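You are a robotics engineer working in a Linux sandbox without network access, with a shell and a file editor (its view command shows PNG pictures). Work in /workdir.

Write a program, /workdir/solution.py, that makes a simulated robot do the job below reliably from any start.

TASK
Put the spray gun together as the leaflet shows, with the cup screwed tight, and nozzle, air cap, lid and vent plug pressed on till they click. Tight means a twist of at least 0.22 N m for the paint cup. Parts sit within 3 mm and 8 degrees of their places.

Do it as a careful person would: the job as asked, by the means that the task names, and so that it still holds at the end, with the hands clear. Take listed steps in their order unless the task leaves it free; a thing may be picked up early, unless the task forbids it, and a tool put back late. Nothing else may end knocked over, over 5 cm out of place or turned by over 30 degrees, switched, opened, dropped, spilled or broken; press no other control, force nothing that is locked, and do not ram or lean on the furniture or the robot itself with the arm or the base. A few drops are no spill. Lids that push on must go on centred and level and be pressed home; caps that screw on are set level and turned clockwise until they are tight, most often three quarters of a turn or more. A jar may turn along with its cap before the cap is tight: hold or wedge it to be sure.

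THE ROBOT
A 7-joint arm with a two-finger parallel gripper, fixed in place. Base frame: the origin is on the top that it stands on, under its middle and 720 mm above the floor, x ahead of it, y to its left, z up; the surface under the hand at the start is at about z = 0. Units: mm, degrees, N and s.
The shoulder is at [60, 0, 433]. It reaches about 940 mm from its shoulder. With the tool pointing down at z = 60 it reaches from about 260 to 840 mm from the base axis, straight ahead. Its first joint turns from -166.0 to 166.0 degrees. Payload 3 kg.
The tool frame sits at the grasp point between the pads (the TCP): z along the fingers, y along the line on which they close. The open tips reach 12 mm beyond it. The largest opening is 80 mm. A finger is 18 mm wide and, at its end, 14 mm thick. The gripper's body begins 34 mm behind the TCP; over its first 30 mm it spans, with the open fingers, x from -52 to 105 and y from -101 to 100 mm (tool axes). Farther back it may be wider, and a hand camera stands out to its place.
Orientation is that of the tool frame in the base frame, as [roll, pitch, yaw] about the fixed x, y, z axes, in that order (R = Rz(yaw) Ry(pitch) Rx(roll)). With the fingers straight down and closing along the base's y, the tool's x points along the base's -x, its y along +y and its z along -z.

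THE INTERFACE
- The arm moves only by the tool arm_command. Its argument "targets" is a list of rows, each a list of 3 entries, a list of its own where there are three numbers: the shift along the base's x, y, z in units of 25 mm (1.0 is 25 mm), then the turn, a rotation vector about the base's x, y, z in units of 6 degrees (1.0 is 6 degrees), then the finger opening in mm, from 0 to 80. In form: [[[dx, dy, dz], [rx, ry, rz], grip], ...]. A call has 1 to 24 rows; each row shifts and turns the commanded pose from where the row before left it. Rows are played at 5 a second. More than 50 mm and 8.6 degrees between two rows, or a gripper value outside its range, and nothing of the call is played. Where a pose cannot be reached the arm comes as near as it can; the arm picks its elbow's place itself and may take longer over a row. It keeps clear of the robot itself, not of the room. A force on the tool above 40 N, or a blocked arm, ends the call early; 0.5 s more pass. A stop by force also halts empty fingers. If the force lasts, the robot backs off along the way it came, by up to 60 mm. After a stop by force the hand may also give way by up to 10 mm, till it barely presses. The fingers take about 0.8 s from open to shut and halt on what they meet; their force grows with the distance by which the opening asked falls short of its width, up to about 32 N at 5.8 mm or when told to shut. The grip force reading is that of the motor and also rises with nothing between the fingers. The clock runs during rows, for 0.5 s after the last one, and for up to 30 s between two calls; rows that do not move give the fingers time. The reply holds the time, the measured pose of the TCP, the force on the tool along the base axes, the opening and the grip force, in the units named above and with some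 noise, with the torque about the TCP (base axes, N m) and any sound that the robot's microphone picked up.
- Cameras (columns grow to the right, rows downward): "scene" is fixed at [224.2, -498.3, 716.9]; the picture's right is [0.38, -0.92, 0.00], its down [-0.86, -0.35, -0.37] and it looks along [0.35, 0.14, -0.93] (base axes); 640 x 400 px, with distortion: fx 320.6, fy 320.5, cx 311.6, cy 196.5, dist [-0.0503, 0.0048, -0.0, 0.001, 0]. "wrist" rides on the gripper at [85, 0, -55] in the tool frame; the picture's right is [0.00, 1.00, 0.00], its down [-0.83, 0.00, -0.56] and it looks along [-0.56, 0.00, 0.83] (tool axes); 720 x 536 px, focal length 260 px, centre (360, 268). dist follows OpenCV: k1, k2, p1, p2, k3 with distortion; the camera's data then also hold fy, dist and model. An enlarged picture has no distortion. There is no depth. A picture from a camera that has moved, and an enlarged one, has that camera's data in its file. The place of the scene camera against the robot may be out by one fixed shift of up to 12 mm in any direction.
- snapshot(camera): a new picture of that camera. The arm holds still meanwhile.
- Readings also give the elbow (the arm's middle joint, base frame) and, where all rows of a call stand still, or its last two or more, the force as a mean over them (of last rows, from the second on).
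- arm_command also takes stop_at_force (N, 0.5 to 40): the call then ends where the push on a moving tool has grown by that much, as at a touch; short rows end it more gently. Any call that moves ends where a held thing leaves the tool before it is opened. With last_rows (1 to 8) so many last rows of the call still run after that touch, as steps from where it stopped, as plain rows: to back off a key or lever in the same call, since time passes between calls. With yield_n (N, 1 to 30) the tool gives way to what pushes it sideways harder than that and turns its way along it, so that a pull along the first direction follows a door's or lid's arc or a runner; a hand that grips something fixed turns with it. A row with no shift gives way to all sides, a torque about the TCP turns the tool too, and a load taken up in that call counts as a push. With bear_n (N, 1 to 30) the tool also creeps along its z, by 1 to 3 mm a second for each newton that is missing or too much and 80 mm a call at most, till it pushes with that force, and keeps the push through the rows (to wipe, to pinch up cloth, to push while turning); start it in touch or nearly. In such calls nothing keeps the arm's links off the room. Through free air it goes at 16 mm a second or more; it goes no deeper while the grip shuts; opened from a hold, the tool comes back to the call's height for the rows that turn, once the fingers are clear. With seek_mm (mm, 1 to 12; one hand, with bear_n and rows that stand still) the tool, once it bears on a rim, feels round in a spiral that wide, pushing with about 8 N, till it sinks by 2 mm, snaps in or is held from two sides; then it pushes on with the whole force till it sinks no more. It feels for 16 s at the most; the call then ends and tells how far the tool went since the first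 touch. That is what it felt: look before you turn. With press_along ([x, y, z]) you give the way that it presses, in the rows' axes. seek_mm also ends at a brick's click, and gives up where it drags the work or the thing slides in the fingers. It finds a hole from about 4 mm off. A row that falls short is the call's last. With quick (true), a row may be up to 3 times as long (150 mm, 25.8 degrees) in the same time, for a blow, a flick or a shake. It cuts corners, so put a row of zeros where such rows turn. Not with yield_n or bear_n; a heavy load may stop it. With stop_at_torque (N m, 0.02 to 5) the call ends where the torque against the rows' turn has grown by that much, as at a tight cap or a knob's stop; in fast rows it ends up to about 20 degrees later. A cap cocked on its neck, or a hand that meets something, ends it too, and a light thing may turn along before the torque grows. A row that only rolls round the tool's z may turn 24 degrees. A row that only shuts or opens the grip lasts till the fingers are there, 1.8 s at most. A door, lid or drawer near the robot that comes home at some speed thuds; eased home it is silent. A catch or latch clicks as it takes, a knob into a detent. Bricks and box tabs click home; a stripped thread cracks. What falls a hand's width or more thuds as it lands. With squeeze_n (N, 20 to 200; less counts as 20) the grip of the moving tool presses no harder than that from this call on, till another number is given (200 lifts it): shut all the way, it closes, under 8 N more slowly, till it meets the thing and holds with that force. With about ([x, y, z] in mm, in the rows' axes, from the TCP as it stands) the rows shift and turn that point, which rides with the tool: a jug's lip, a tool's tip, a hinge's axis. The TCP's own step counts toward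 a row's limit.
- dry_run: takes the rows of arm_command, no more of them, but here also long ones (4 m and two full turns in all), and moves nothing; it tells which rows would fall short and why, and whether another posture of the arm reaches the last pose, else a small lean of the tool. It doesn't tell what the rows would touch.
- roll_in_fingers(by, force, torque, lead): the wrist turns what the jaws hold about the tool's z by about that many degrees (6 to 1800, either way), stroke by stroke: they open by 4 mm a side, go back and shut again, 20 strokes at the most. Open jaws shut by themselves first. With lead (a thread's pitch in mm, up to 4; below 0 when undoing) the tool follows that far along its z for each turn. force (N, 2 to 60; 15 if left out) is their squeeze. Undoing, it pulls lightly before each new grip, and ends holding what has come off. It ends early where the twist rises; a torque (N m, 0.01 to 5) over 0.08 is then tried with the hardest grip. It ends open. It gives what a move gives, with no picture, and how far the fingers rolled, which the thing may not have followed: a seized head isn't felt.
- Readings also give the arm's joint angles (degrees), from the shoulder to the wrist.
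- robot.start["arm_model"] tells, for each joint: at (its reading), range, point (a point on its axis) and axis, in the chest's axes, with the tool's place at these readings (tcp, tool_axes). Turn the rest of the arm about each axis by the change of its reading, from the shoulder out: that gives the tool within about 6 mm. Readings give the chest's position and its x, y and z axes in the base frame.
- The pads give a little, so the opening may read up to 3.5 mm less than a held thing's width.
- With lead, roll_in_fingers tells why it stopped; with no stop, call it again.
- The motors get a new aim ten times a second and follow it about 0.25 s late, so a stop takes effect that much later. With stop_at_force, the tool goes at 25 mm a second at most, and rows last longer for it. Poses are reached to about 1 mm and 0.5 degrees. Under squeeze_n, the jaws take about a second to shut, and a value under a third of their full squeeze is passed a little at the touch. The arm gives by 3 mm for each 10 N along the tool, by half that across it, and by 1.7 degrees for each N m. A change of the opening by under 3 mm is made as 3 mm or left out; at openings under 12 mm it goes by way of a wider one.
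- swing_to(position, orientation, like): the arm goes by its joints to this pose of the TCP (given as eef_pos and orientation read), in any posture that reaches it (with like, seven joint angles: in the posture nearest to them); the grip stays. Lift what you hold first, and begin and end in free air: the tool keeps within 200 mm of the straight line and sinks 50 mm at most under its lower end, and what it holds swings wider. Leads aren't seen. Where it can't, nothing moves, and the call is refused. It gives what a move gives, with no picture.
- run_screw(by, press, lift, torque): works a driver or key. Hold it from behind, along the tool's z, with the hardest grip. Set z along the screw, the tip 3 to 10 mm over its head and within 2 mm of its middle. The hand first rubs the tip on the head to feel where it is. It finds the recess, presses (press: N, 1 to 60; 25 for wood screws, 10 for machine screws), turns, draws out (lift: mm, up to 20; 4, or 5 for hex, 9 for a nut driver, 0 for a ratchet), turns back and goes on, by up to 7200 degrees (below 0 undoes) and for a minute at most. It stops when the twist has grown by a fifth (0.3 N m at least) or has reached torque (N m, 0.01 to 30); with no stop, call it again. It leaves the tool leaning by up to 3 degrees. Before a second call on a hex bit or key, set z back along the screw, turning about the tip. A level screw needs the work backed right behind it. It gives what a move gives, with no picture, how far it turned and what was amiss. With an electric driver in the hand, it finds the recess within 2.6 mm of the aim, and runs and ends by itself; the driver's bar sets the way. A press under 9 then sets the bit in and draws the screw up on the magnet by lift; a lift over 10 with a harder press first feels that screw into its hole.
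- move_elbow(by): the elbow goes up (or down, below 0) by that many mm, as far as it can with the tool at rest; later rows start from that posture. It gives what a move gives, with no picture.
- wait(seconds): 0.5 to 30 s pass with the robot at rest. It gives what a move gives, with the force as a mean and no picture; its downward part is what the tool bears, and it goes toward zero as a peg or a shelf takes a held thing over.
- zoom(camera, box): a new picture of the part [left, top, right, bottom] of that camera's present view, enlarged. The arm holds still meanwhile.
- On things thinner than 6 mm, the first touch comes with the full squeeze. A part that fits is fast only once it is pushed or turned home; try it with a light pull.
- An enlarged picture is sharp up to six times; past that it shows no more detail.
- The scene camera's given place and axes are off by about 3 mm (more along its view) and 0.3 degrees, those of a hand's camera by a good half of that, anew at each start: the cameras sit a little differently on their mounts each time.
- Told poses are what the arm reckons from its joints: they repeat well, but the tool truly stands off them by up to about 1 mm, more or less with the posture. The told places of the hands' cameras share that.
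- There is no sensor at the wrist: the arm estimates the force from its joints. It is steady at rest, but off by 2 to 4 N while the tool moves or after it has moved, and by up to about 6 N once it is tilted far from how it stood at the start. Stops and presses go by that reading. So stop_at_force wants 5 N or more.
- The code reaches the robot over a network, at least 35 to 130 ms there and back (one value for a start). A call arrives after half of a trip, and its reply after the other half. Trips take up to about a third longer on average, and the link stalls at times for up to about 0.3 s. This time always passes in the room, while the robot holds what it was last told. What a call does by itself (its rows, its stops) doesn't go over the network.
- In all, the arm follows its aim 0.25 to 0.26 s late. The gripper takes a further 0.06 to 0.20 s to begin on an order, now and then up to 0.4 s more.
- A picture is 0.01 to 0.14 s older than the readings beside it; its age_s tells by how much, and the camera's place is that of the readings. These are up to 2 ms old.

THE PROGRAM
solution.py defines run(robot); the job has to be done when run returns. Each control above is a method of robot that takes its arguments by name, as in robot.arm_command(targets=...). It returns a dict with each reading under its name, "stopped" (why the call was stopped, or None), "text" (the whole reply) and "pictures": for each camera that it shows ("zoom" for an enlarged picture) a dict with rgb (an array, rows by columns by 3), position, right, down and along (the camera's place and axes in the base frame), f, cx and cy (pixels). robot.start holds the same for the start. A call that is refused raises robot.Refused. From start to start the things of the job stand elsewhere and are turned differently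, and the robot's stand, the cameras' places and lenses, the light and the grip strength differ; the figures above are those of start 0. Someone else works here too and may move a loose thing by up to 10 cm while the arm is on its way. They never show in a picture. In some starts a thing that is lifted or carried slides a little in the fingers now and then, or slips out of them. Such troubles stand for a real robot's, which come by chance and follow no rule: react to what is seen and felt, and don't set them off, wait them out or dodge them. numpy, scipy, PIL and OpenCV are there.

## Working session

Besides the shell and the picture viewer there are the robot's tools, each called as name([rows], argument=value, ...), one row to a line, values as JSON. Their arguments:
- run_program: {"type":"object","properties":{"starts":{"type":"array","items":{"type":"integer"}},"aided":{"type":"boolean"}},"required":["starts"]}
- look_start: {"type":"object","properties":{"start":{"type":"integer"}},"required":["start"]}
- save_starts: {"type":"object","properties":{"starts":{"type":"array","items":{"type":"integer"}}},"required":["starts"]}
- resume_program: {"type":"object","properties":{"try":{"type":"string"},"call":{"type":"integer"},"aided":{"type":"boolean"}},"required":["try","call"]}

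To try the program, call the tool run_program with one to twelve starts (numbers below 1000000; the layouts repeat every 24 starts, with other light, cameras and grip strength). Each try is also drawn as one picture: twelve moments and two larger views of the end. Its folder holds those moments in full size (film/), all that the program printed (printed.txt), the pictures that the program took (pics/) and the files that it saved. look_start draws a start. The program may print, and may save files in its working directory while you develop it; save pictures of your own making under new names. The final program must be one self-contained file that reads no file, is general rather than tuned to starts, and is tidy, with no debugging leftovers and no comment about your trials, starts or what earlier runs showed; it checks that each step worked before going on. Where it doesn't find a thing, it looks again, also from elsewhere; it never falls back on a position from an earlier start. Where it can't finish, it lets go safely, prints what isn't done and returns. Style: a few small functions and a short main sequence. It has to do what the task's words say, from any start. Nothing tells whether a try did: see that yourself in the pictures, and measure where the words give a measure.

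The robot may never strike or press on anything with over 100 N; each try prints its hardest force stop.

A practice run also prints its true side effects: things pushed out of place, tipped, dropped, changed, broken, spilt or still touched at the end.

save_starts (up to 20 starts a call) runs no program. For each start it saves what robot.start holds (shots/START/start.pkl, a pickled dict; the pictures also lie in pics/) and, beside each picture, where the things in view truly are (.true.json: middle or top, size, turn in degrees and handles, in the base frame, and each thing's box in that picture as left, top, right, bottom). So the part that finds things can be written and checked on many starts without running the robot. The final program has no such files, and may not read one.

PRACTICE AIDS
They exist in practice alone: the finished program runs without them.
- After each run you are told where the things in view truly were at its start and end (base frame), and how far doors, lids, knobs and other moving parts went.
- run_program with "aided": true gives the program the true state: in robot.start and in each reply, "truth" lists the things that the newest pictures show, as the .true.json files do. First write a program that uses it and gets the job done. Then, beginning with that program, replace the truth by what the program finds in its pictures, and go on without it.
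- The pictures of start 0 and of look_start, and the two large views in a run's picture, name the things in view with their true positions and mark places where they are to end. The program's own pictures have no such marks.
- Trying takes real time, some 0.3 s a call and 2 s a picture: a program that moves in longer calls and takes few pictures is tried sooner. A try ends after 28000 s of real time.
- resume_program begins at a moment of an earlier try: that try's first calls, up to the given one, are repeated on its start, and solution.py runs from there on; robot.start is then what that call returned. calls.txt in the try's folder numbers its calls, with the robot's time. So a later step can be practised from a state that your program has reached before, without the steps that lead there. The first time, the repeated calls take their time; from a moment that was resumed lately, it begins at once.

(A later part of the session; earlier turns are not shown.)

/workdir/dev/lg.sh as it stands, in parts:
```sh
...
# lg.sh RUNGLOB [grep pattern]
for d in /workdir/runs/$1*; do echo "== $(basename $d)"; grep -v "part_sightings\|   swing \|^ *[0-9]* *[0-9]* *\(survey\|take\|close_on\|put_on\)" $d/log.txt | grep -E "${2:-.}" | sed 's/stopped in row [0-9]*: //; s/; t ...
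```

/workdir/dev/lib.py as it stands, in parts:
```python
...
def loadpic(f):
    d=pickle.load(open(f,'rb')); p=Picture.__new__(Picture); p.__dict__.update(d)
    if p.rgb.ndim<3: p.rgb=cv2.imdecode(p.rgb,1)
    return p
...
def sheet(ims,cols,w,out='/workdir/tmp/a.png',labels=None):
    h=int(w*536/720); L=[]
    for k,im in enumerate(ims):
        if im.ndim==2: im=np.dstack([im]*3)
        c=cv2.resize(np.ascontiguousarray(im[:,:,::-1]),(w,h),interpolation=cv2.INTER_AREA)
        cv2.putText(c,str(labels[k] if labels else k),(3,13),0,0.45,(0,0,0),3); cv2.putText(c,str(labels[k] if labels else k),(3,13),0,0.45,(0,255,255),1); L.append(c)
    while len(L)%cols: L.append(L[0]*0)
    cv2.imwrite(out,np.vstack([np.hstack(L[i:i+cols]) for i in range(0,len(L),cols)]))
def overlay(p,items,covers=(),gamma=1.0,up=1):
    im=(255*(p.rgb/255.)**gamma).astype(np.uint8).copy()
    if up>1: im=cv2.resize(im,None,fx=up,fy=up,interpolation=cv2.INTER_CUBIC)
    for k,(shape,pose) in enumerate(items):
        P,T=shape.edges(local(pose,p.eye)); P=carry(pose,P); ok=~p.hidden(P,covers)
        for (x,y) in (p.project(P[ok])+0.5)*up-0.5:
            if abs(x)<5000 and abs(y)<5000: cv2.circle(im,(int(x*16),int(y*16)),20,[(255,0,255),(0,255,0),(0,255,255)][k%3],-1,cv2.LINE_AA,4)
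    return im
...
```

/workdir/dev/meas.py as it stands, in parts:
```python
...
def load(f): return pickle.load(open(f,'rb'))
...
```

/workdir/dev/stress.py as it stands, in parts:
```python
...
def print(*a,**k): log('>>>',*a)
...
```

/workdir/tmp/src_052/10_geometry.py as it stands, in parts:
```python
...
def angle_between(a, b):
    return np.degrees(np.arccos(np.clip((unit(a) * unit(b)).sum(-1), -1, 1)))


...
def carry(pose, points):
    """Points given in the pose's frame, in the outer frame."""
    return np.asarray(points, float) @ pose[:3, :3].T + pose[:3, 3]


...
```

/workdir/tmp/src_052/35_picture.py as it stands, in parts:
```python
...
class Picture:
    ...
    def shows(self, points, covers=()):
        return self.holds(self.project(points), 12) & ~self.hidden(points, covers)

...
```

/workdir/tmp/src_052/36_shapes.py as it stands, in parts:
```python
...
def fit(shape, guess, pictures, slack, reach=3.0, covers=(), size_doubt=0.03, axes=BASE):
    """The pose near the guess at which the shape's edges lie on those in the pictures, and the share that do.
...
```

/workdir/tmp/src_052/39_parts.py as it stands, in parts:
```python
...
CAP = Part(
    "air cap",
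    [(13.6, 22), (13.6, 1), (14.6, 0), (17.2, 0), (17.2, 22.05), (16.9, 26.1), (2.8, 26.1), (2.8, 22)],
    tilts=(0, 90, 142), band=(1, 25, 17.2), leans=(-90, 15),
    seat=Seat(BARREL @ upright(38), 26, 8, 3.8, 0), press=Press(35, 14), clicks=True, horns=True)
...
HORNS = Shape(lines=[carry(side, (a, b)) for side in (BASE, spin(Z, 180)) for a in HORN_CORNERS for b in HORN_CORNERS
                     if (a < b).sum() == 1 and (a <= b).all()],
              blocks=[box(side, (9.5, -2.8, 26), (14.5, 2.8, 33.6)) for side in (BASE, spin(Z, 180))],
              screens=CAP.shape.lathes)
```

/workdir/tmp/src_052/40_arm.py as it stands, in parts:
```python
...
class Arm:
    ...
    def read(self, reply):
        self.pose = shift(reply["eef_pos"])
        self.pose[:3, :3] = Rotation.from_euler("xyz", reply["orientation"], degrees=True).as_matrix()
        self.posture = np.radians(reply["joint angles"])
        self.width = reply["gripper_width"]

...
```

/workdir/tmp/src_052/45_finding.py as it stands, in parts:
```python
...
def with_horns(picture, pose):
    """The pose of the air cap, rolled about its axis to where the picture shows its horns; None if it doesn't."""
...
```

run_program(starts=[210,211,212,213,214,215,216,217,218,219,220,221])

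```text
start 210: the program ran to its end; ended at 874 s after 753 calls; force stops 0; side effects: none; picture: runs/054_start210/film.png
truly, at the start (base frame, mm): paint strainer middle [600.0, 216.0, 19.0], turned -156.0 degrees; cup seal middle [752.0, 474.0, 21.0], turned -126.0 degrees; cup sieve middle [416.0, -54.0, 16.0], turned -115.0 degrees; fluid nozzle middle [364.0, 113.0, 28.0], turned -45.0 degrees; air cap middle [310.0, 58.0, 35.0], turned 45.0 degrees; paint cup middle [467.0, 270.0, 24.0], turned -138.0 degrees; cup lid middle [345.0, 292.0, 18.0], turned -46.0 degrees; vent plug middle [693.0, 297.0, 8.0], turned -59.0 degrees; spray gun leaflet middle [760.0, 114.0, 133.0], turned -127.0 degrees
truly, at the end (base frame, mm): cup seal middle [529.0, 250.0, 149.0], turned -170.0 degrees; air cap middle [490.0, 210.0, 125.0], turned 135.0 degrees; paint cup middle [529.0, 249.0, 192.0], turned -76.0 degrees; cup lid middle [529.0, 249.0, 243.0], turned -46.0 degrees; vent plug middle [529.0, 249.0, 263.0], turned -94.0 degrees; spray gun leaflet middle [760.0, 114.0, 133.0], turned -127.0 degrees
Trouble with the strainer: it is not in the fingers.

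start 211: the program ran to its end; ended at 878 s after 710 calls; force stops 0; side effects: none; picture: runs/054_start211/film.png
truly, at the start (base frame, mm): paint strainer middle [394.0, 242.0, 24.0], turned -92.0 degrees; cup seal middle [230.0, 193.0, 29.0], turned 0.0 degrees; cup sieve middle [722.0, 161.0, 16.0], turned 4.0 degrees; fluid nozzle middle [713.0, 227.0, 28.0], turned 90.0 degrees; air cap middle [790.0, 228.0, 35.0], turned -180.0 degrees; paint cup middle [371.0, 372.0, 24.0], turned 118.0 degrees; cup lid middle [619.0, 174.0, 18.0], turned 30.0 degrees; vent plug middle [159.0, 155.0, 8.0], turned -61.0 degrees; spray gun leaflet middle [496.0, 568.0, 133.0], turned -1.0 degrees
truly, at the end (base frame, mm): air cap middle [555.0, 248.0, 125.0], turned -90.0 degrees; paint cup middle [500.0, 248.0, 192.0], turned -28.0 degrees; cup lid middle [500.0, 248.0, 243.0], turned 26.0 degrees; vent plug middle [500.0, 248.0, 263.0], turned -101.0 degrees

start 212: the program ran to its end; ended at 757 s after 662 calls; force stops 0; side effects: none; picture: runs/054_start212/film.png
truly, at the start (base frame, mm): paint strainer middle [495.0, 234.0, 19.0], turned -9.0 degrees; cup seal middle [191.0, 105.0, 21.0], turned 32.0 degrees; cup sieve middle [886.0, 69.0, 16.0], turned -175.0 degrees; fluid nozzle middle [713.0, 127.0, 28.0], turned 90.0 degrees; air cap middle [790.0, 128.0, 35.0], turned -180.0 degrees; paint cup middle [374.0, 17.0, 24.0], turned -82.0 degrees; cup lid middle [514.0, 20.0, 18.0], turned 146.0 degrees; vent plug middle [321.0, 179.0, 8.0], turned -118.0 degrees; spray gun leaflet middle [536.0, 451.0, 133.0], turned 0.0 degrees
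truly, at the end (base frame, mm): cup seal middle [501.0, 149.0, 149.0], turned 28.0 degrees; air cap middle [555.0, 148.0, 125.0], turned 90.0 degrees; paint cup middle [500.0, 148.0, 192.0], turned -97.0 degrees; cup lid middle [500.0, 148.0, 243.0], turned 148.0 degrees; vent plug middle [500.0, 148.0, 263.0], turned -123.0 degrees; spray gun leaflet middle [536.0, 451.0, 133.0], turned 0.0 degrees

start 213: the program ran to its end; ended at 891 s after 738 calls; force stops 0; side effects: none; picture: runs/054_start213/film.png
truly, at the start (base frame, mm): paint strainer middle [456.0, 349.0, 19.0], turned 17.0 degrees; cup seal middle [35.0, 241.0, 21.0], turned -2.0 degrees; cup sieve middle [467.0, 111.0, 16.0], turned 45.0 degrees; fluid nozzle middle [563.0, 277.0, 28.0], turned 90.0 degrees; air cap middle [640.0, 278.0, 35.0], turned 180.0 degrees; paint cup middle [295.0, 204.0, 24.0], turned -6.0 degrees; cup lid middle [739.0, 373.0, 18.0], turned -23.0 degrees; vent plug middle [-14.0, 319.0, 8.0], turned -151.0 degrees
truly, at the end (base frame, mm): cup seal middle [351.0, 298.0, 149.0], turned -1.0 degrees; air cap middle [406.0, 298.0, 125.0], turned -90.0 degrees; paint cup middle [350.0, 298.0, 192.0], turned -11.0 degrees; cup lid middle [350.0, 298.0, 243.0], turned -28.0 degrees; vent plug middle [350.0, 298.0, 263.0], turned 146.0 degrees; spray gun leaflet middle [343.0, 568.0, 133.0], turned -11.0 degrees

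start 214: the program ran to its end; ended at 775 s after 675 calls; force stops 0; side effects: none; picture: runs/054_start214/film.png
truly, at the start (base frame, mm): paint strainer middle [528.0, 167.0, 19.0], turned 82.0 degrees; cup seal middle [784.0, 429.0, 21.0], turned -142.0 degrees; cup sieve middle [533.0, -85.0, 16.0], turned 144.0 degrees; fluid nozzle middle [434.0, 42.0, 28.0], turned -45.0 degrees; air cap middle [381.0, -12.0, 35.0], turned 45.0 degrees; paint cup middle [641.0, 73.0, 24.0], turned -133.0 degrees; cup lid middle [389.0, 157.0, 18.0], turned 132.0 degrees; vent plug middle [714.0, 448.0, 8.0], turned 16.0 degrees
truly, at the end (base frame, mm): air cap middle [560.0, 139.0, 125.0], turned -44.0 degrees; paint cup middle [600.0, 178.0, 192.0], turned -110.0 degrees; cup lid middle [600.0, 178.0, 243.0], turned 138.0 degrees; vent plug middle [600.0, 178.0, 263.0], turned -29.0 degrees

start 215: the program ran to its end; ended at 814 s after 681 calls; force stops 0; side effects: none; picture: runs/054_start215/film.png
truly, at the start (base frame, mm): paint strainer middle [383.0, 169.0, 19.0], turned -105.0 degrees; cup seal middle [230.0, 193.0, 29.0], turned 0.0 degrees; cup sieve middle [418.0, 341.0, 16.0], turned -43.0 degrees; fluid nozzle middle [713.0, 227.0, 28.0], turned 90.0 degrees; air cap middle [790.0, 228.0, 35.0], turned 180.0 degrees; paint cup middle [505.0, 101.0, 24.0], turned 26.0 degrees; cup lid middle [607.0, 373.0, 18.0], turned 103.0 degrees; vent plug middle [333.0, 378.0, 8.0], turned 22.0 degrees
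truly, at the end (base frame, mm): cup seal middle [501.0, 248.0, 149.0], turned 4.0 degrees; air cap middle [556.0, 248.0, 125.0], turned 91.0 degrees; paint cup middle [500.0, 248.0, 192.0], turned -173.0 degrees; cup lid middle [500.0, 248.0, 243.0], turned 103.0 degrees; vent plug middle [500.0, 248.0, 263.0], turned 30.0 degrees; spray gun leaflet middle [458.0, 545.0, 133.0], turned -5.0 degrees
Trouble with the sieve: it is not in the fingers.

start 216: the program ran to its end; ended at 798 s after 690 calls; force stops 0; side effects: none; picture: runs/054_start216/film.png
truly, at the start (base frame, mm): paint strainer middle [429.0, -421.0, 19.0], turned -170.0 degrees; cup seal middle [756.0, -261.0, 21.0], turned -162.0 degrees; cup sieve middle [350.0, -178.0, 16.0], turned 41.0 degrees; fluid nozzle middle [237.0, -277.0, 28.0], turned -90.0 degrees; air cap middle [160.0, -278.0, 35.0], turned 0.0 degrees; paint cup middle [479.0, -192.0, 24.0], turned -36.0 degrees; cup lid middle [88.0, -389.0, 18.0], turned -118.0 degrees; vent plug middle [508.0, -394.0, 8.0], turned -63.0 degrees
truly, at the end (base frame, mm): cup seal middle [450.0, -299.0, 149.0], turned -166.0 degrees; air cap middle [395.0, -298.0, 125.0], turned 90.0 degrees; paint cup middle [450.0, -298.0, 192.0], turned -32.0 degrees; cup lid middle [450.0, -298.0, 243.0], turned -117.0 degrees; vent plug middle [450.0, -298.0, 263.0], turned -47.0 degrees

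start 217: the program ran to its end; ended at 744 s after 637 calls; force stops 0; side effects: none; picture: runs/054_start217/film.png
truly, at the start (base frame, mm): paint strainer middle [824.0, 363.0, 19.0], turned -153.0 degrees; cup seal middle [644.0, 372.0, 21.0], turned -135.0 degrees; cup sieve middle [465.0, 238.0, 16.0], turned -56.0 degrees; fluid nozzle middle [293.0, -29.0, 28.0], turned -45.0 degrees; air cap middle [239.0, -83.0, 35.0], turned 45.0 degrees; paint cup middle [389.0, 292.0, 24.0], turned 17.0 degrees; cup lid middle [348.0, 100.0, 18.0], turned 110.0 degrees; vent plug middle [614.0, 190.0, 8.0], turned 159.0 degrees
truly, at the end (base frame, mm): cup seal middle [459.0, 108.0, 149.0], turned -150.0 degrees; air cap middle [419.0, 68.0, 125.0], turned -39.0 degrees; paint cup middle [458.0, 107.0, 192.0], turned 7.0 degrees; cup lid middle [458.0, 107.0, 243.0], turned 31.0 degrees; vent plug middle [458.0, 107.0, 263.0], turned -105.0 degrees

start 218: the program ran to its end; ended at 844 s after 713 calls; force stops 0; side effects: none; picture: runs/054_start218/film.png
truly, at the start (base frame, mm): paint strainer middle [623.0, 392.0, 19.0], turned 113.0 degrees; cup seal middle [681.0, 337.0, 29.0], turned -135.0 degrees; cup sieve middle [414.0, 68.0, 16.0], turned -171.0 degrees; fluid nozzle middle [364.0, -29.0, 28.0], turned -45.0 degrees; air cap middle [310.0, -83.0, 35.0], turned 45.0 degrees; paint cup middle [595.0, 267.0, 24.0], turned -24.0 degrees; cup lid middle [437.0, -163.0, 18.0], turned -120.0 degrees; vent plug middle [418.0, 178.0, 8.0], turned 150.0 degrees
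truly, at the end (base frame, mm): cup seal middle [530.0, 108.0, 149.0], turned -137.0 degrees; air cap middle [490.0, 68.0, 125.0], turned 135.0 degrees; paint cup middle [529.0, 107.0, 192.0], turned -30.0 degrees; cup lid middle [529.0, 107.0, 243.0], turned -125.0 degrees; vent plug middle [529.0, 108.0, 263.0], turned -48.0 degrees
Trouble with the vent plug: it is not in the fingers.
Trouble with the vent plug: it is not in the fingers.

start 219: the program ran to its end; ended at 676 s after 610 calls; force stops 0; side effects: none; picture: runs/054_start219/film.png
truly, at the start (base frame, mm): paint strainer middle [405.0, 464.0, 19.0], turned -1.0 degrees; cup seal middle [228.0, 262.0, 21.0], turned -2.0 degrees; cup sieve middle [641.0, 137.0, 16.0], turned 41.0 degrees; fluid nozzle middle [663.0, 277.0, 28.0], turned 90.0 degrees; air cap middle [740.0, 278.0, 35.0], turned -180.0 degrees; paint cup middle [368.0, 138.0, 24.0], turned -164.0 degrees; cup lid middle [493.0, 409.0, 18.0], turned -134.0 degrees; vent plug middle [212.0, 414.0, 8.0], turned -109.0 degrees
truly, at the end (base frame, mm): air cap middle [505.0, 298.0, 125.0], turned 90.0 degrees; paint cup middle [450.0, 298.0, 192.0], turned -91.0 degrees; cup lid middle [450.0, 298.0, 243.0], turned -128.0 degrees; vent plug middle [450.0, 298.0, 263.0], turned -79.0 degrees

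start 220: the program ran to its end; ended at 722 s after 603 calls; force stops 0; side effects: none; picture: runs/054_start220/film.png
truly, at the start (base frame, mm): paint strainer middle [873.0, -251.0, 19.0], turned -112.0 degrees; cup seal middle [777.0, -171.0, 21.0], turned 176.0 degrees; cup sieve middle [325.0, -265.0, 16.0], turned 149.0 degrees; fluid nozzle middle [337.0, -177.0, 28.0], turned -90.0 degrees; air cap middle [261.0, -178.0, 35.0], turned 0.0 degrees; paint cup middle [865.0, 58.0, 24.0], turned -95.0 degrees; cup lid middle [573.0, -68.0, 18.0], turned -37.0 degrees; vent plug middle [580.0, -264.0, 8.0], turned 64.0 degrees
truly, at the end (base frame, mm): cup seal middle [551.0, -198.0, 149.0], turned 170.0 degrees; air cap middle [495.0, -198.0, 125.0], turned -90.0 degrees; paint cup middle [550.0, -198.0, 192.0], turned -106.0 degrees; cup lid middle [550.0, -198.0, 243.0], turned -32.0 degrees; vent plug middle [550.0, -198.0, 263.0], turned -135.0 degrees

start 221: the program ran to its end; ended at 766 s after 648 calls; force stops 0; side effects: none; picture: runs/054_start221/film.png
truly, at the start (base frame, mm): paint strainer middle [362.0, 204.0, 19.0], turned 109.0 degrees; cup seal middle [299.0, 45.0, 29.0], turned -45.0 degrees; cup sieve middle [438.0, -160.0, 16.0], turned -112.0 degrees; fluid nozzle middle [665.0, -273.0, 28.0], turned 45.0 degrees; air cap middle [719.0, -326.0, 35.0], turned 135.0 degrees; paint cup middle [460.0, 147.0, 24.0], turned -150.0 degrees; cup lid middle [644.0, -110.0, 18.0], turned 179.0 degrees; vent plug middle [500.0, 53.0, 8.0], turned -30.0 degrees; spray gun leaflet middle [772.0, 76.0, 133.0], turned -49.0 degrees
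truly, at the end (base frame, mm): cup seal middle [530.0, -108.0, 149.0], turned -48.0 degrees; air cap middle [568.0, -147.0, 125.0], turned -135.0 degrees; paint cup middle [529.0, -107.0, 192.0], turned -134.0 degrees; cup lid middle [529.0, -107.0, 243.0], turned 179.0 degrees; vent plug middle [529.0, -107.0, 263.0], turned -30.0 degrees; spray gun leaflet middle [772.0, 76.0, 133.0], turned -49.0 degrees
Trouble with the strainer: it is not in the fingers.
```

```bash
cd /workdir; python dev/an.py 054 | cut -c1-200; awk '/The nozzle is on/{f=1} /The air cap is on/{exit} f' runs/054_start217/log.txt | grep -v 'part_sightings\|swing' | sed 's/stopped in row [0-9]*: //; s/; the commanded pose.*got//; s/  */ /g' | cut -c1-190; for d in runs/04[5-9]* runs/05*; do awk -v d=$(basename $d) '/The air cap is on/{print l, d; exit} /with_horns/{match($0,/level [-0-9.]+/); l=substr($0,RSTART+6,RLENGTH-6)}' $d/log.txt; done | sed 's/^-//' | sort -rn | head -14 | tr '\n' ';'
```

```text
210 strainer[!it is not in the fingers.@221 onNone@225 lay] cup[handF@435 lay]
211 vent plug[push push push lay tilt10.5@681]
212 lid[tilt8.5@499] vent plug[lay]
213 cup[lay] vent plug[handF@641 lay tilt11.4@717]
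214 
215 cup[preF@362] sieve[!it is not in the fingers.@461]
216 vent plug[lay]
217 
218 vent plug[lay !it is not in the fingers.@605 lay !it is not in the fingers.@640 onNone@645]
219 
220 
221 strainer[!it is not in the fingers.@192] seal[tilt10.4@315]
 115 116 >>> The nozzle is on.
 115 116 take air cap
 115 116 choose_taking air cap direct c3.0 lean -90 tilt 15 open 12 held [-12.5 -0. 7.2] at [289. -21. 35.] 5.6s
 118 127 best_sighting v015_closeaircap 0.3s
 118 127 with_horns ('by 2', 'level -2.0') 0.3s
 118 127 look_before_taking True [ 0.19 -0.29 -0. 1.53 1.3 0.16] 0.85 0.86 v016_preaircap 2.1s
 118 127 close_on air cap
 142 144 with_horns ('by 1', 'level 1.2') 0.2s
 142 144 look_in_hand True [ 0.44 -0.02 -0.19 1. -0.68 -0.48] 0.83 0.83 w 33.9 v017_handaircap 1.3s
 142 144 put_on air cap
 145 149 carry 12 top 132 [ 47. 17. -37. 157. 52. 30. -85.] off [-0. -0. 0. 0. -0. -0. -0.]
 149 151 with_horns ('by 1', 'level -0.9') 0.3s
 149 151 look_in_hand True [-0.14 0.11 0.01 -1. 0.04 0.16] 0.81 0.82 w 33.9 v018_handaircap 1.2s
 151 153 look_at_seat [-0.02 0.32 -0.19] 0.79 v019_seataircap 0.3s
 167 166 . arm_command {'stop_at_force': 15} at [ 47.18 2.12 131.3 ] F [ 0.21 0.07 -0.6 ] w 33.9 the force on the tool changed by as much as was asked []
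 169 167 look_at_seat [-0.07 0.59 -0.04] 0.85 v020_seataircap 0.3s
 169 167 with_horns ('by 0', 'level -0.0') 0.3s
 169 167 look_on_gun [-0.02 -0.05 1.32] 0.82 col 0.22 HELD tilt 1.1 v021_onaircap 1.2s
 169 167 feel_in True 1.3s
 175 173 look_at_seat [-0.08 0.4 0.06] 0.67 0.2s
 175 173 with_horns ('by 1', 'level -1.0') 0.2s
 175 173 look_on_gun [ 0.25 -0.02 1.83] 0.82 col 0.25 tilt 3.3 v022_onaircap 0.6s
 191 185 . arm_command {'stop_at_force': 7} at [ 83.59 0.27 127.9 ] F [ 0.85 -1.42 -0.5 ] w 14.1 the force on the tool changed by as much as was asked []
 193 189 . arm_command {'stop_at_force': 24} at [ 82.25 -0.22 128.4 ] F [ 1.48 -2.05 0.1 ] w 14.1 the force on the tool changed by as much as was asked ['heard: snap']
 195 193 . arm_command {'stop_at_force': 27} at [ 82.18 -0.01 128.5 ] F [ 0.63 -1.49 -0.8 ] w 14.1 the force on the tool changed by as much as was asked []
 200 196 press_home True heard: snap 0.3s
 203 200 look_at_seat [-0.34 0.44 0.22] 0.70 0.3s
 203 200 with_horns ('by 0', 'level -0.0') 0.3s
 203 200 look_on_gun [-0.03 0.05 -0.34] 0.87 col 0.24 tilt 0.4 v023_onaircap 0.8s
6.0 050_start198;6.0 047_start181;4.0 051_start204;4.0 050_start204;4.0 047_start178;4.0 046_start126;3.0 054_start213;3.0 050_start206;3.0 050_start201;3.0 049_start189;3.0 049_start188;3.0 048_start176;3.0 048_start129;3.0 047_start176;
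```

```bash
cd /workdir; export OMP_NUM_THREADS=1 OPENBLAS_NUM_THREADS=1; cat > tmp/t.py <<'E'
exec(open('/workdir/dev/lib.py').read())
L=[];N=[]
for run in ('054_start217','050_start203','050_start198','047_start181'):
    out=[]
    for f in sorted(glob.glob('runs/%s/v*_on*.pkl'%run)):
        p=loadpic(f)
        if 'air cap' not in p.mounted: continue
        seat=p.gun@CAP.seat.pose
        if not p.shows(carry(seat,np.array([(12,0,30.),(-12,0,30)]))).all(): continue
        pose,sh=fit(CAP.shape,seat,[p],(0.7,0.7,1,2,2,1),2.2,axes=seat)
        r=with_horns(p,pose)
        out.append((os.path.basename(f)[1:-4],None if r is None else round(float(np.degrees(np.arcsin(r[2,0]))),1),round(float(angle_between(pose[:3,2],seat[:3,2])),1)))
        last=(p,seat)
    print(run,out)
    L.append(overlay(last[0],[(HORNS,last[1])])); N.append(run)
sheet(L,2,720,labels=N)
E
python tmp/t.py; cat shots/209/pics/000_scene.true.json | python -c "
import json,sys
for t in json.load(sys.stdin):
    if 'cap' in t['name']: print(t)" 2>&1 | head
```

```text
054_start217 [('022_onaircap', -14.0, 2.9), ('023_onaircap', -0.0, 0.4), ('030_onstrainer', None, 5.2), ('031_onstrainer', None, 3.2), ('039_onseal', None, 1.4), ('040_onseal', None, 0.3), ('047_oncup', None, 2.3), ('048_oncup', None, 2.3), ('049_oncup', None, 0.7), ('065_onlid', -2.0, 0.1), ('066_onlid', None, 0.6)]
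050_start203 [('025_onaircap', -0.0, 0.5), ('055_oncup', None, 2.4)]
050_start198 [('024_onaircap', 5.0, 1.4), ('025_onaircap', 6.0, 0.6), ('032_onstrainer', -52.0, 0.7), ('033_onstrainer', 7.0, 3.1), ('041_onseal', None, 2.1), ('042_onseal', None, 0.7), ('051_oncup', 7.0, 2.1), ('058_onsieve', None, 1.7), ('059_onsieve', None, 1.4)]
047_start181 [('024_onaircap', 4.0, 3.3), ('025_onaircap', -6.0, 0.5), ('032_onstrainer', -5.0, 0.5), ('042_onseal', -6.0, 1.7), ('051_oncup', -8.0, 1.4), ('066_onlid', None, 0.3), ('067_onlid', -3.0, 0.7)]
Traceback (most recent call last):
  File "<string>", line 4, in <module>
    if 'cap' in t['name']: print(t)
                ~^^^^^^^^
TypeError: string indices must be integers, not 'str'
```

View /workdir/tmp/a.png

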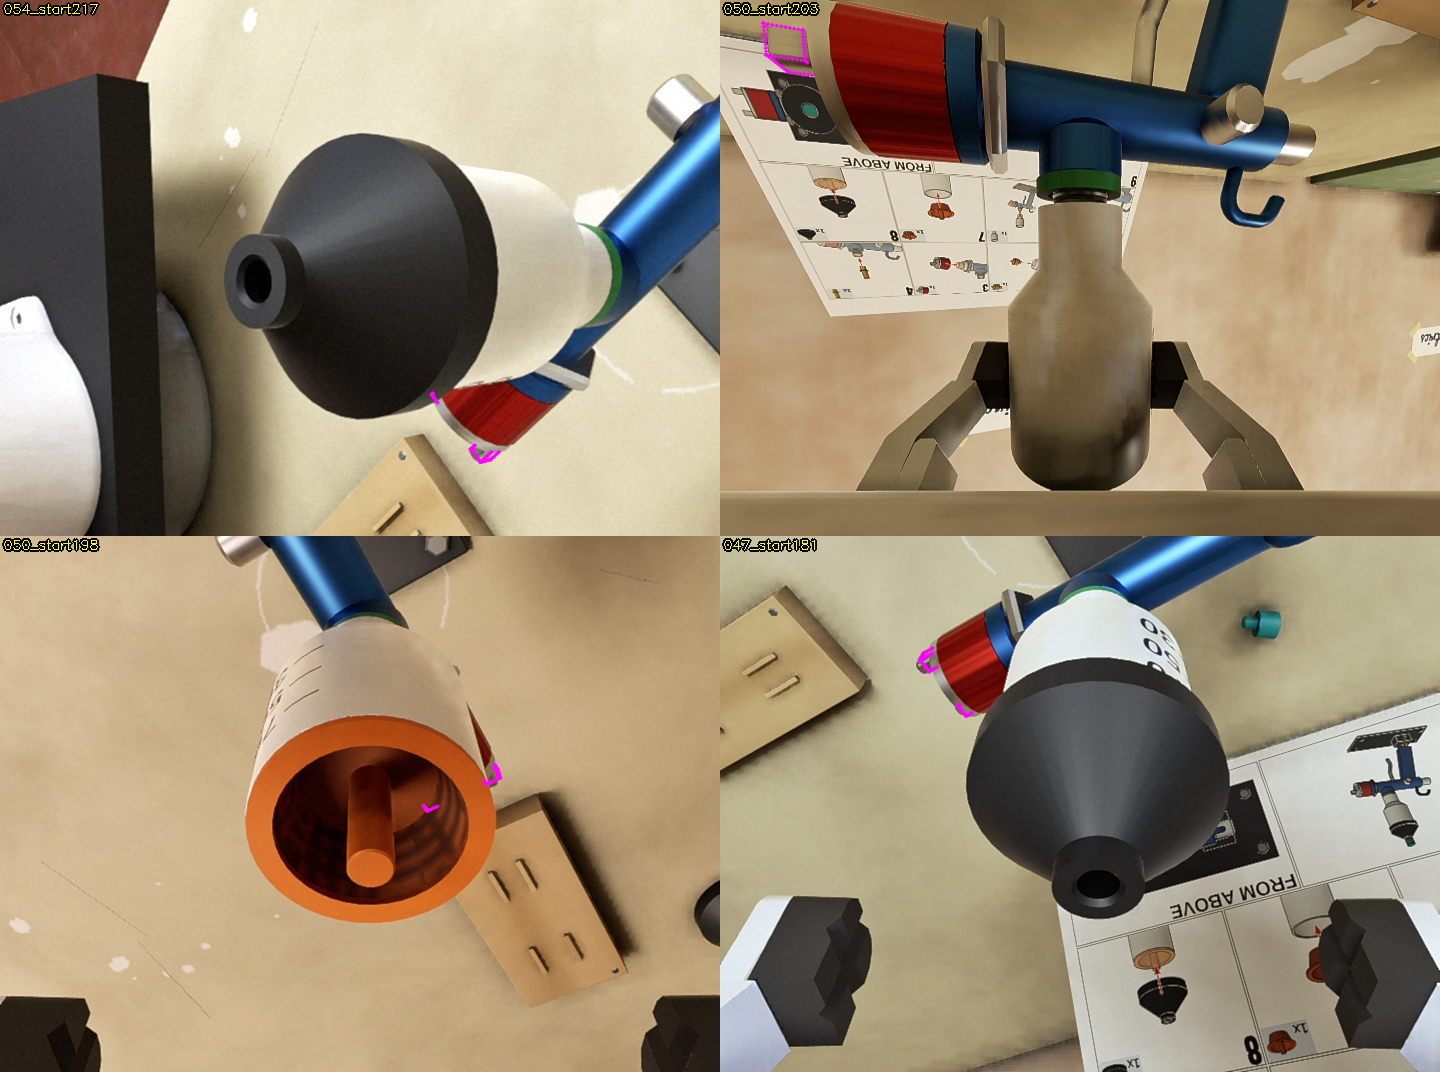

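View /workdir/dev/leaflet.png

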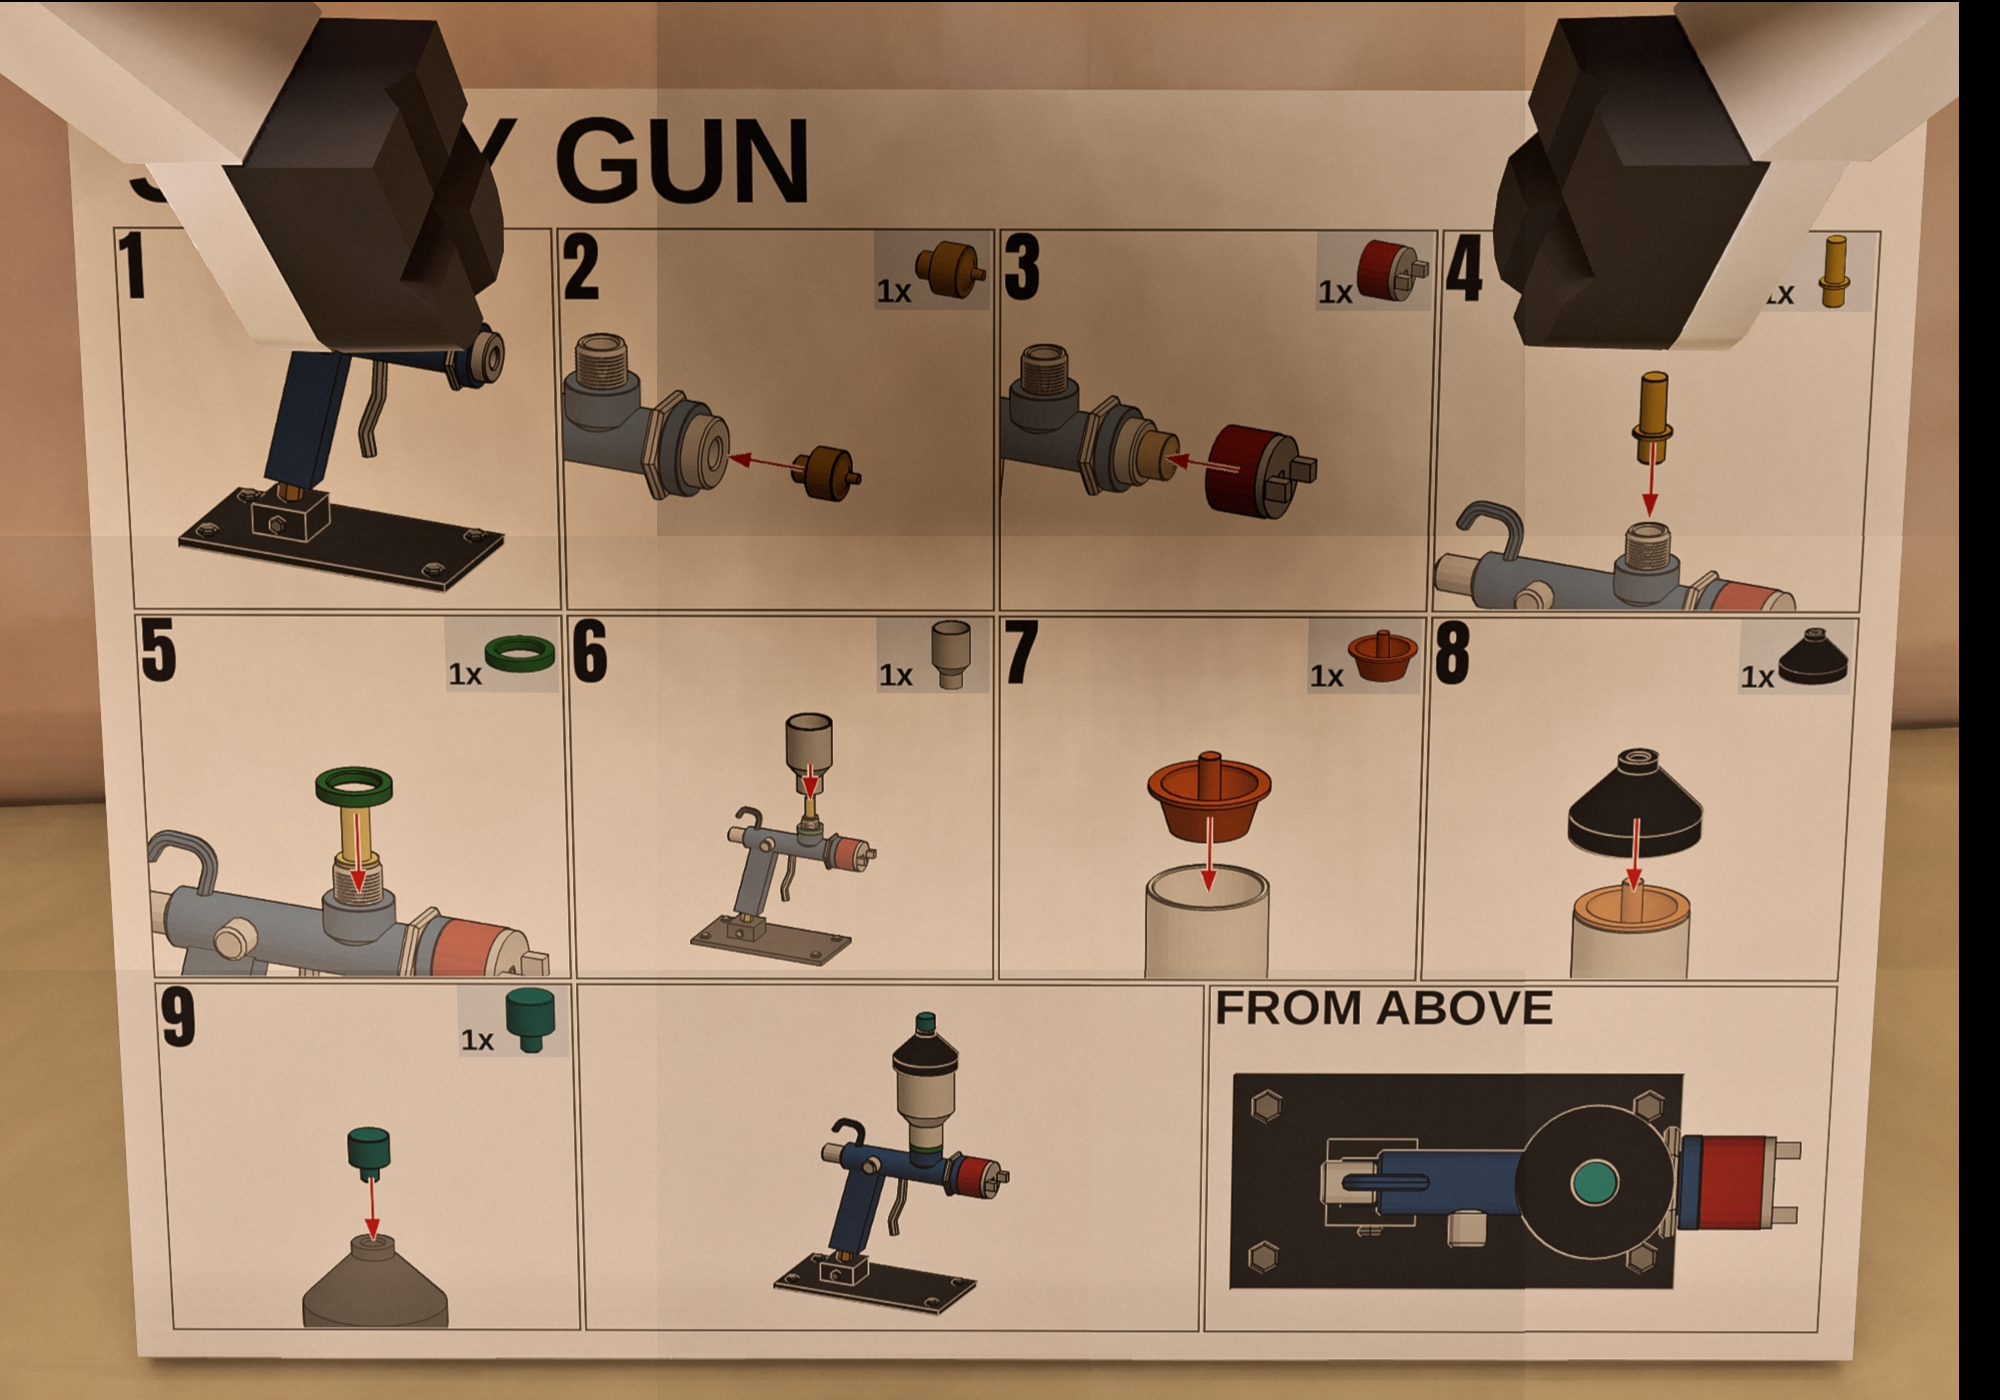

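```bash
cd /workdir; for d in runs/04[5-9]* runs/05*; do awk -v d=$(basename $d) '/The nozzle is on/{f=1} /The air cap is on/{print d, l, p; exit} f&&/choose_taking/{match($0,/lean [-0-9]+ tilt [0-9]+/); p=substr($0,RSTART,RLENGTH)} f&&/with_horns/{match($0,/level [-0-9.]+/); l=l" "substr($0,RSTART+6,RLENGTH-6)} f&&/feel_in/{l=l" |"} f&&/press_home/{l=l" P"}' $d/log.txt; done | awk '{v=$(NF-4); if(v<0)v=-v; print v, $0}' | sort -rn | cut -d' ' -f2- | head -24;  awk '/The nozzle is on/{f=1} /The air cap is on/{exit} f' runs/047_start181/log.txt | grep -v 'part_sightings\|swing' | sed 's/stopped in row [0-9]*: //; s/; the commanded pose.*got//; s/  */ /g' | cut -c1-190 | tail -16
```

```text
050_start198   0.0 -0.4 -1.4 -1.0 | 5.0 P 6.0 lean -98 tilt 7
047_start181   0.0 2.0 -1.9 -2.0 | -5.0 P -6.0 lean -98 tilt 7
051_start204   1.1 0.1 0.1 -1.0 | 1.0 P 4.0 lean -90 tilt 1
050_start204   3.1 1.4 -1.6 3.0 | 0.0 P 4.0 lean -90 tilt 1
047_start178    -1.1 -0.2 -0.8 -2.0 | -3.0 P -4.0 lean -90 tilt 10
046_start126  1.0 0.4 3.4 -2.0 -4.0 | -4.0 lean -98 tilt 7
049_start189  3.0 0.2 -2.0 1.0 | 3.0 lean -90 tilt 3
049_start188  1.0 -0.2 -1.1 -1.0 | 1.0 P 3.0 lean -90 tilt 0
048_start176  2.0 0.1 -1.0 0.0 | 3.0 lean -90 tilt 0
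046_start123  2.0 -2.3 0.8 -1.0 | 2.0 P 3.0 lean -90 tilt 1
054_start213  1.0 0.1 0.1 2.0 | -1.0 P -3.0 lean -90 tilt 3
050_start206   2.0 -0.1 0.9 -1.0 | -2.0 P -3.0 lean -90 tilt 0
050_start201  -1.0 -0.0 0.9 -3.0 | -3.0 lean -90 tilt 5
048_start129  -2.0 0.7 -0.2 -2.0 | -3.0 lean -90 tilt 5
047_start176  2.0 0.1         -57.0  -57.0 -57.2        -0.2 0.9 1.0 0.7 -2.2 -1.0 | -3.0 lean -90 tilt 5
047_start175   1.0 -0.1 0.8 -1.0 | -3.0 lean -90 tilt 5
054_start219  1.0 0.0 -1.0 2.0 | -0.0 P 2.0 lean -90 tilt 0
047_start172   2.0 -1.3 0.0 -0.0 | 2.0 P 2.0 lean -90 tilt 0
045_start166  1.0 0.9 -0.7 -1.0 | 1.0 P 2.0 lean -90 tilt 0
045_start162  2.0 -1.0 1.8 1.0 | 2.0 lean -90 tilt 0
054_start221  2.0 0.6 0.9 -3.0 | -2.0 lean -90 tilt 0
054_start216  -0.0 -0.1 -0.1 -1.0 | -3.0 P -2.0 lean -90 tilt 10
054_start211  2.0 2.0 -0.8 -1.0 | -2.0 lean -90 tilt 1
051_start209   -0.0 -1.1 1.9 1.0 | -2.0 lean -90 tilt 5
 170 188 . arm_command {'stop_at_force': 8} at [ 51.28 -0.49 127.6 ] F [ 1.63 -2.61 -0.3 ] w 32.9 the force on the tool changed by as much as was asked []
 172 190 . arm_command {'stop_at_force': 15} at [ 51.35 -0.56 127.6 ] F [ 1.35 -2.05 0.4 ] w 32.9 the force on the tool changed by as much as was asked []
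 174 191 look_at_seat [ 0. 0.48 -0.03] 0.76 v022_seataircap 0.3s
 174 191 with_horns ('by 2', 'level -2.0') 0.3s
 174 191 look_on_gun [ 0.15 -0.07 1.94] 0.82 col 0.28 HELD tilt 0.3 v023_onaircap 1.4s
 174 191 feel_in True 1.5s
 180 197 look_at_seat [ 0.06 0.73 -0.36] 0.73 0.3s
 180 197 with_horns ('by 5', 'level -5.0') 0.3s
 180 197 look_on_gun [-0.01 0.04 2.28] 0.84 col 0.29 tilt 2.8 v024_onaircap 0.7s
 196 211 . arm_command {'stop_at_force': 7} at [ 82.75 -0.25 128.8 ] F [ 1.2 -1.06 -0.6 ] w 14.1 the force on the tool changed by as much as was asked []
 198 215 . arm_command {'stop_at_force': 24} at [ 81.69 -0.04 129.3 ] F [ 1.98 -0.71 -1.3 ] w 14.1 the force on the tool changed by as much as was asked ['heard: snap']
 200 218 . arm_command {'stop_at_force': 27} at [ 81.69 -0.18 129.4 ] F [ 1.91 -1.48 -1.3 ] w 14.1 the force on the tool changed by as much as was asked []
 205 222 press_home True heard: snap 0.3s
 208 225 look_at_seat [0.54 1.03 0.38] 0.71 0.3s
 208 225 with_horns ('by 6', 'level -6.0') 0.3s
 208 225 look_on_gun [ 0.04 0.07 -0.03] 0.84 col 0.29 tilt 0.5 v025_onaircap 0.8s
```

```bash
cd /workdir; ls; cat dev/build.sh; wc -l src/*.py
```

```text
data
dev
pics
runs
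shots
solution.py
src
start0
tmp
#!/bin/bash
cd /workdir; cat src/*.py "$@" > solution.py
   105 src/10_geometry.py
   124 src/20_kinematics.py
   189 src/30_room.py
    66 src/35_picture.py
   145 src/36_shapes.py
    30 src/37_models.py
    49 src/38_bench.py
   147 src/39_parts.py
   215 src/40_arm.py
   187 src/45_finding.py
   236 src/50_planning.py
   336 src/60_looking.py
   213 src/65_handling.py
   208 src/70_assembling.py
    38 src/80_main.py
  2288 total
```

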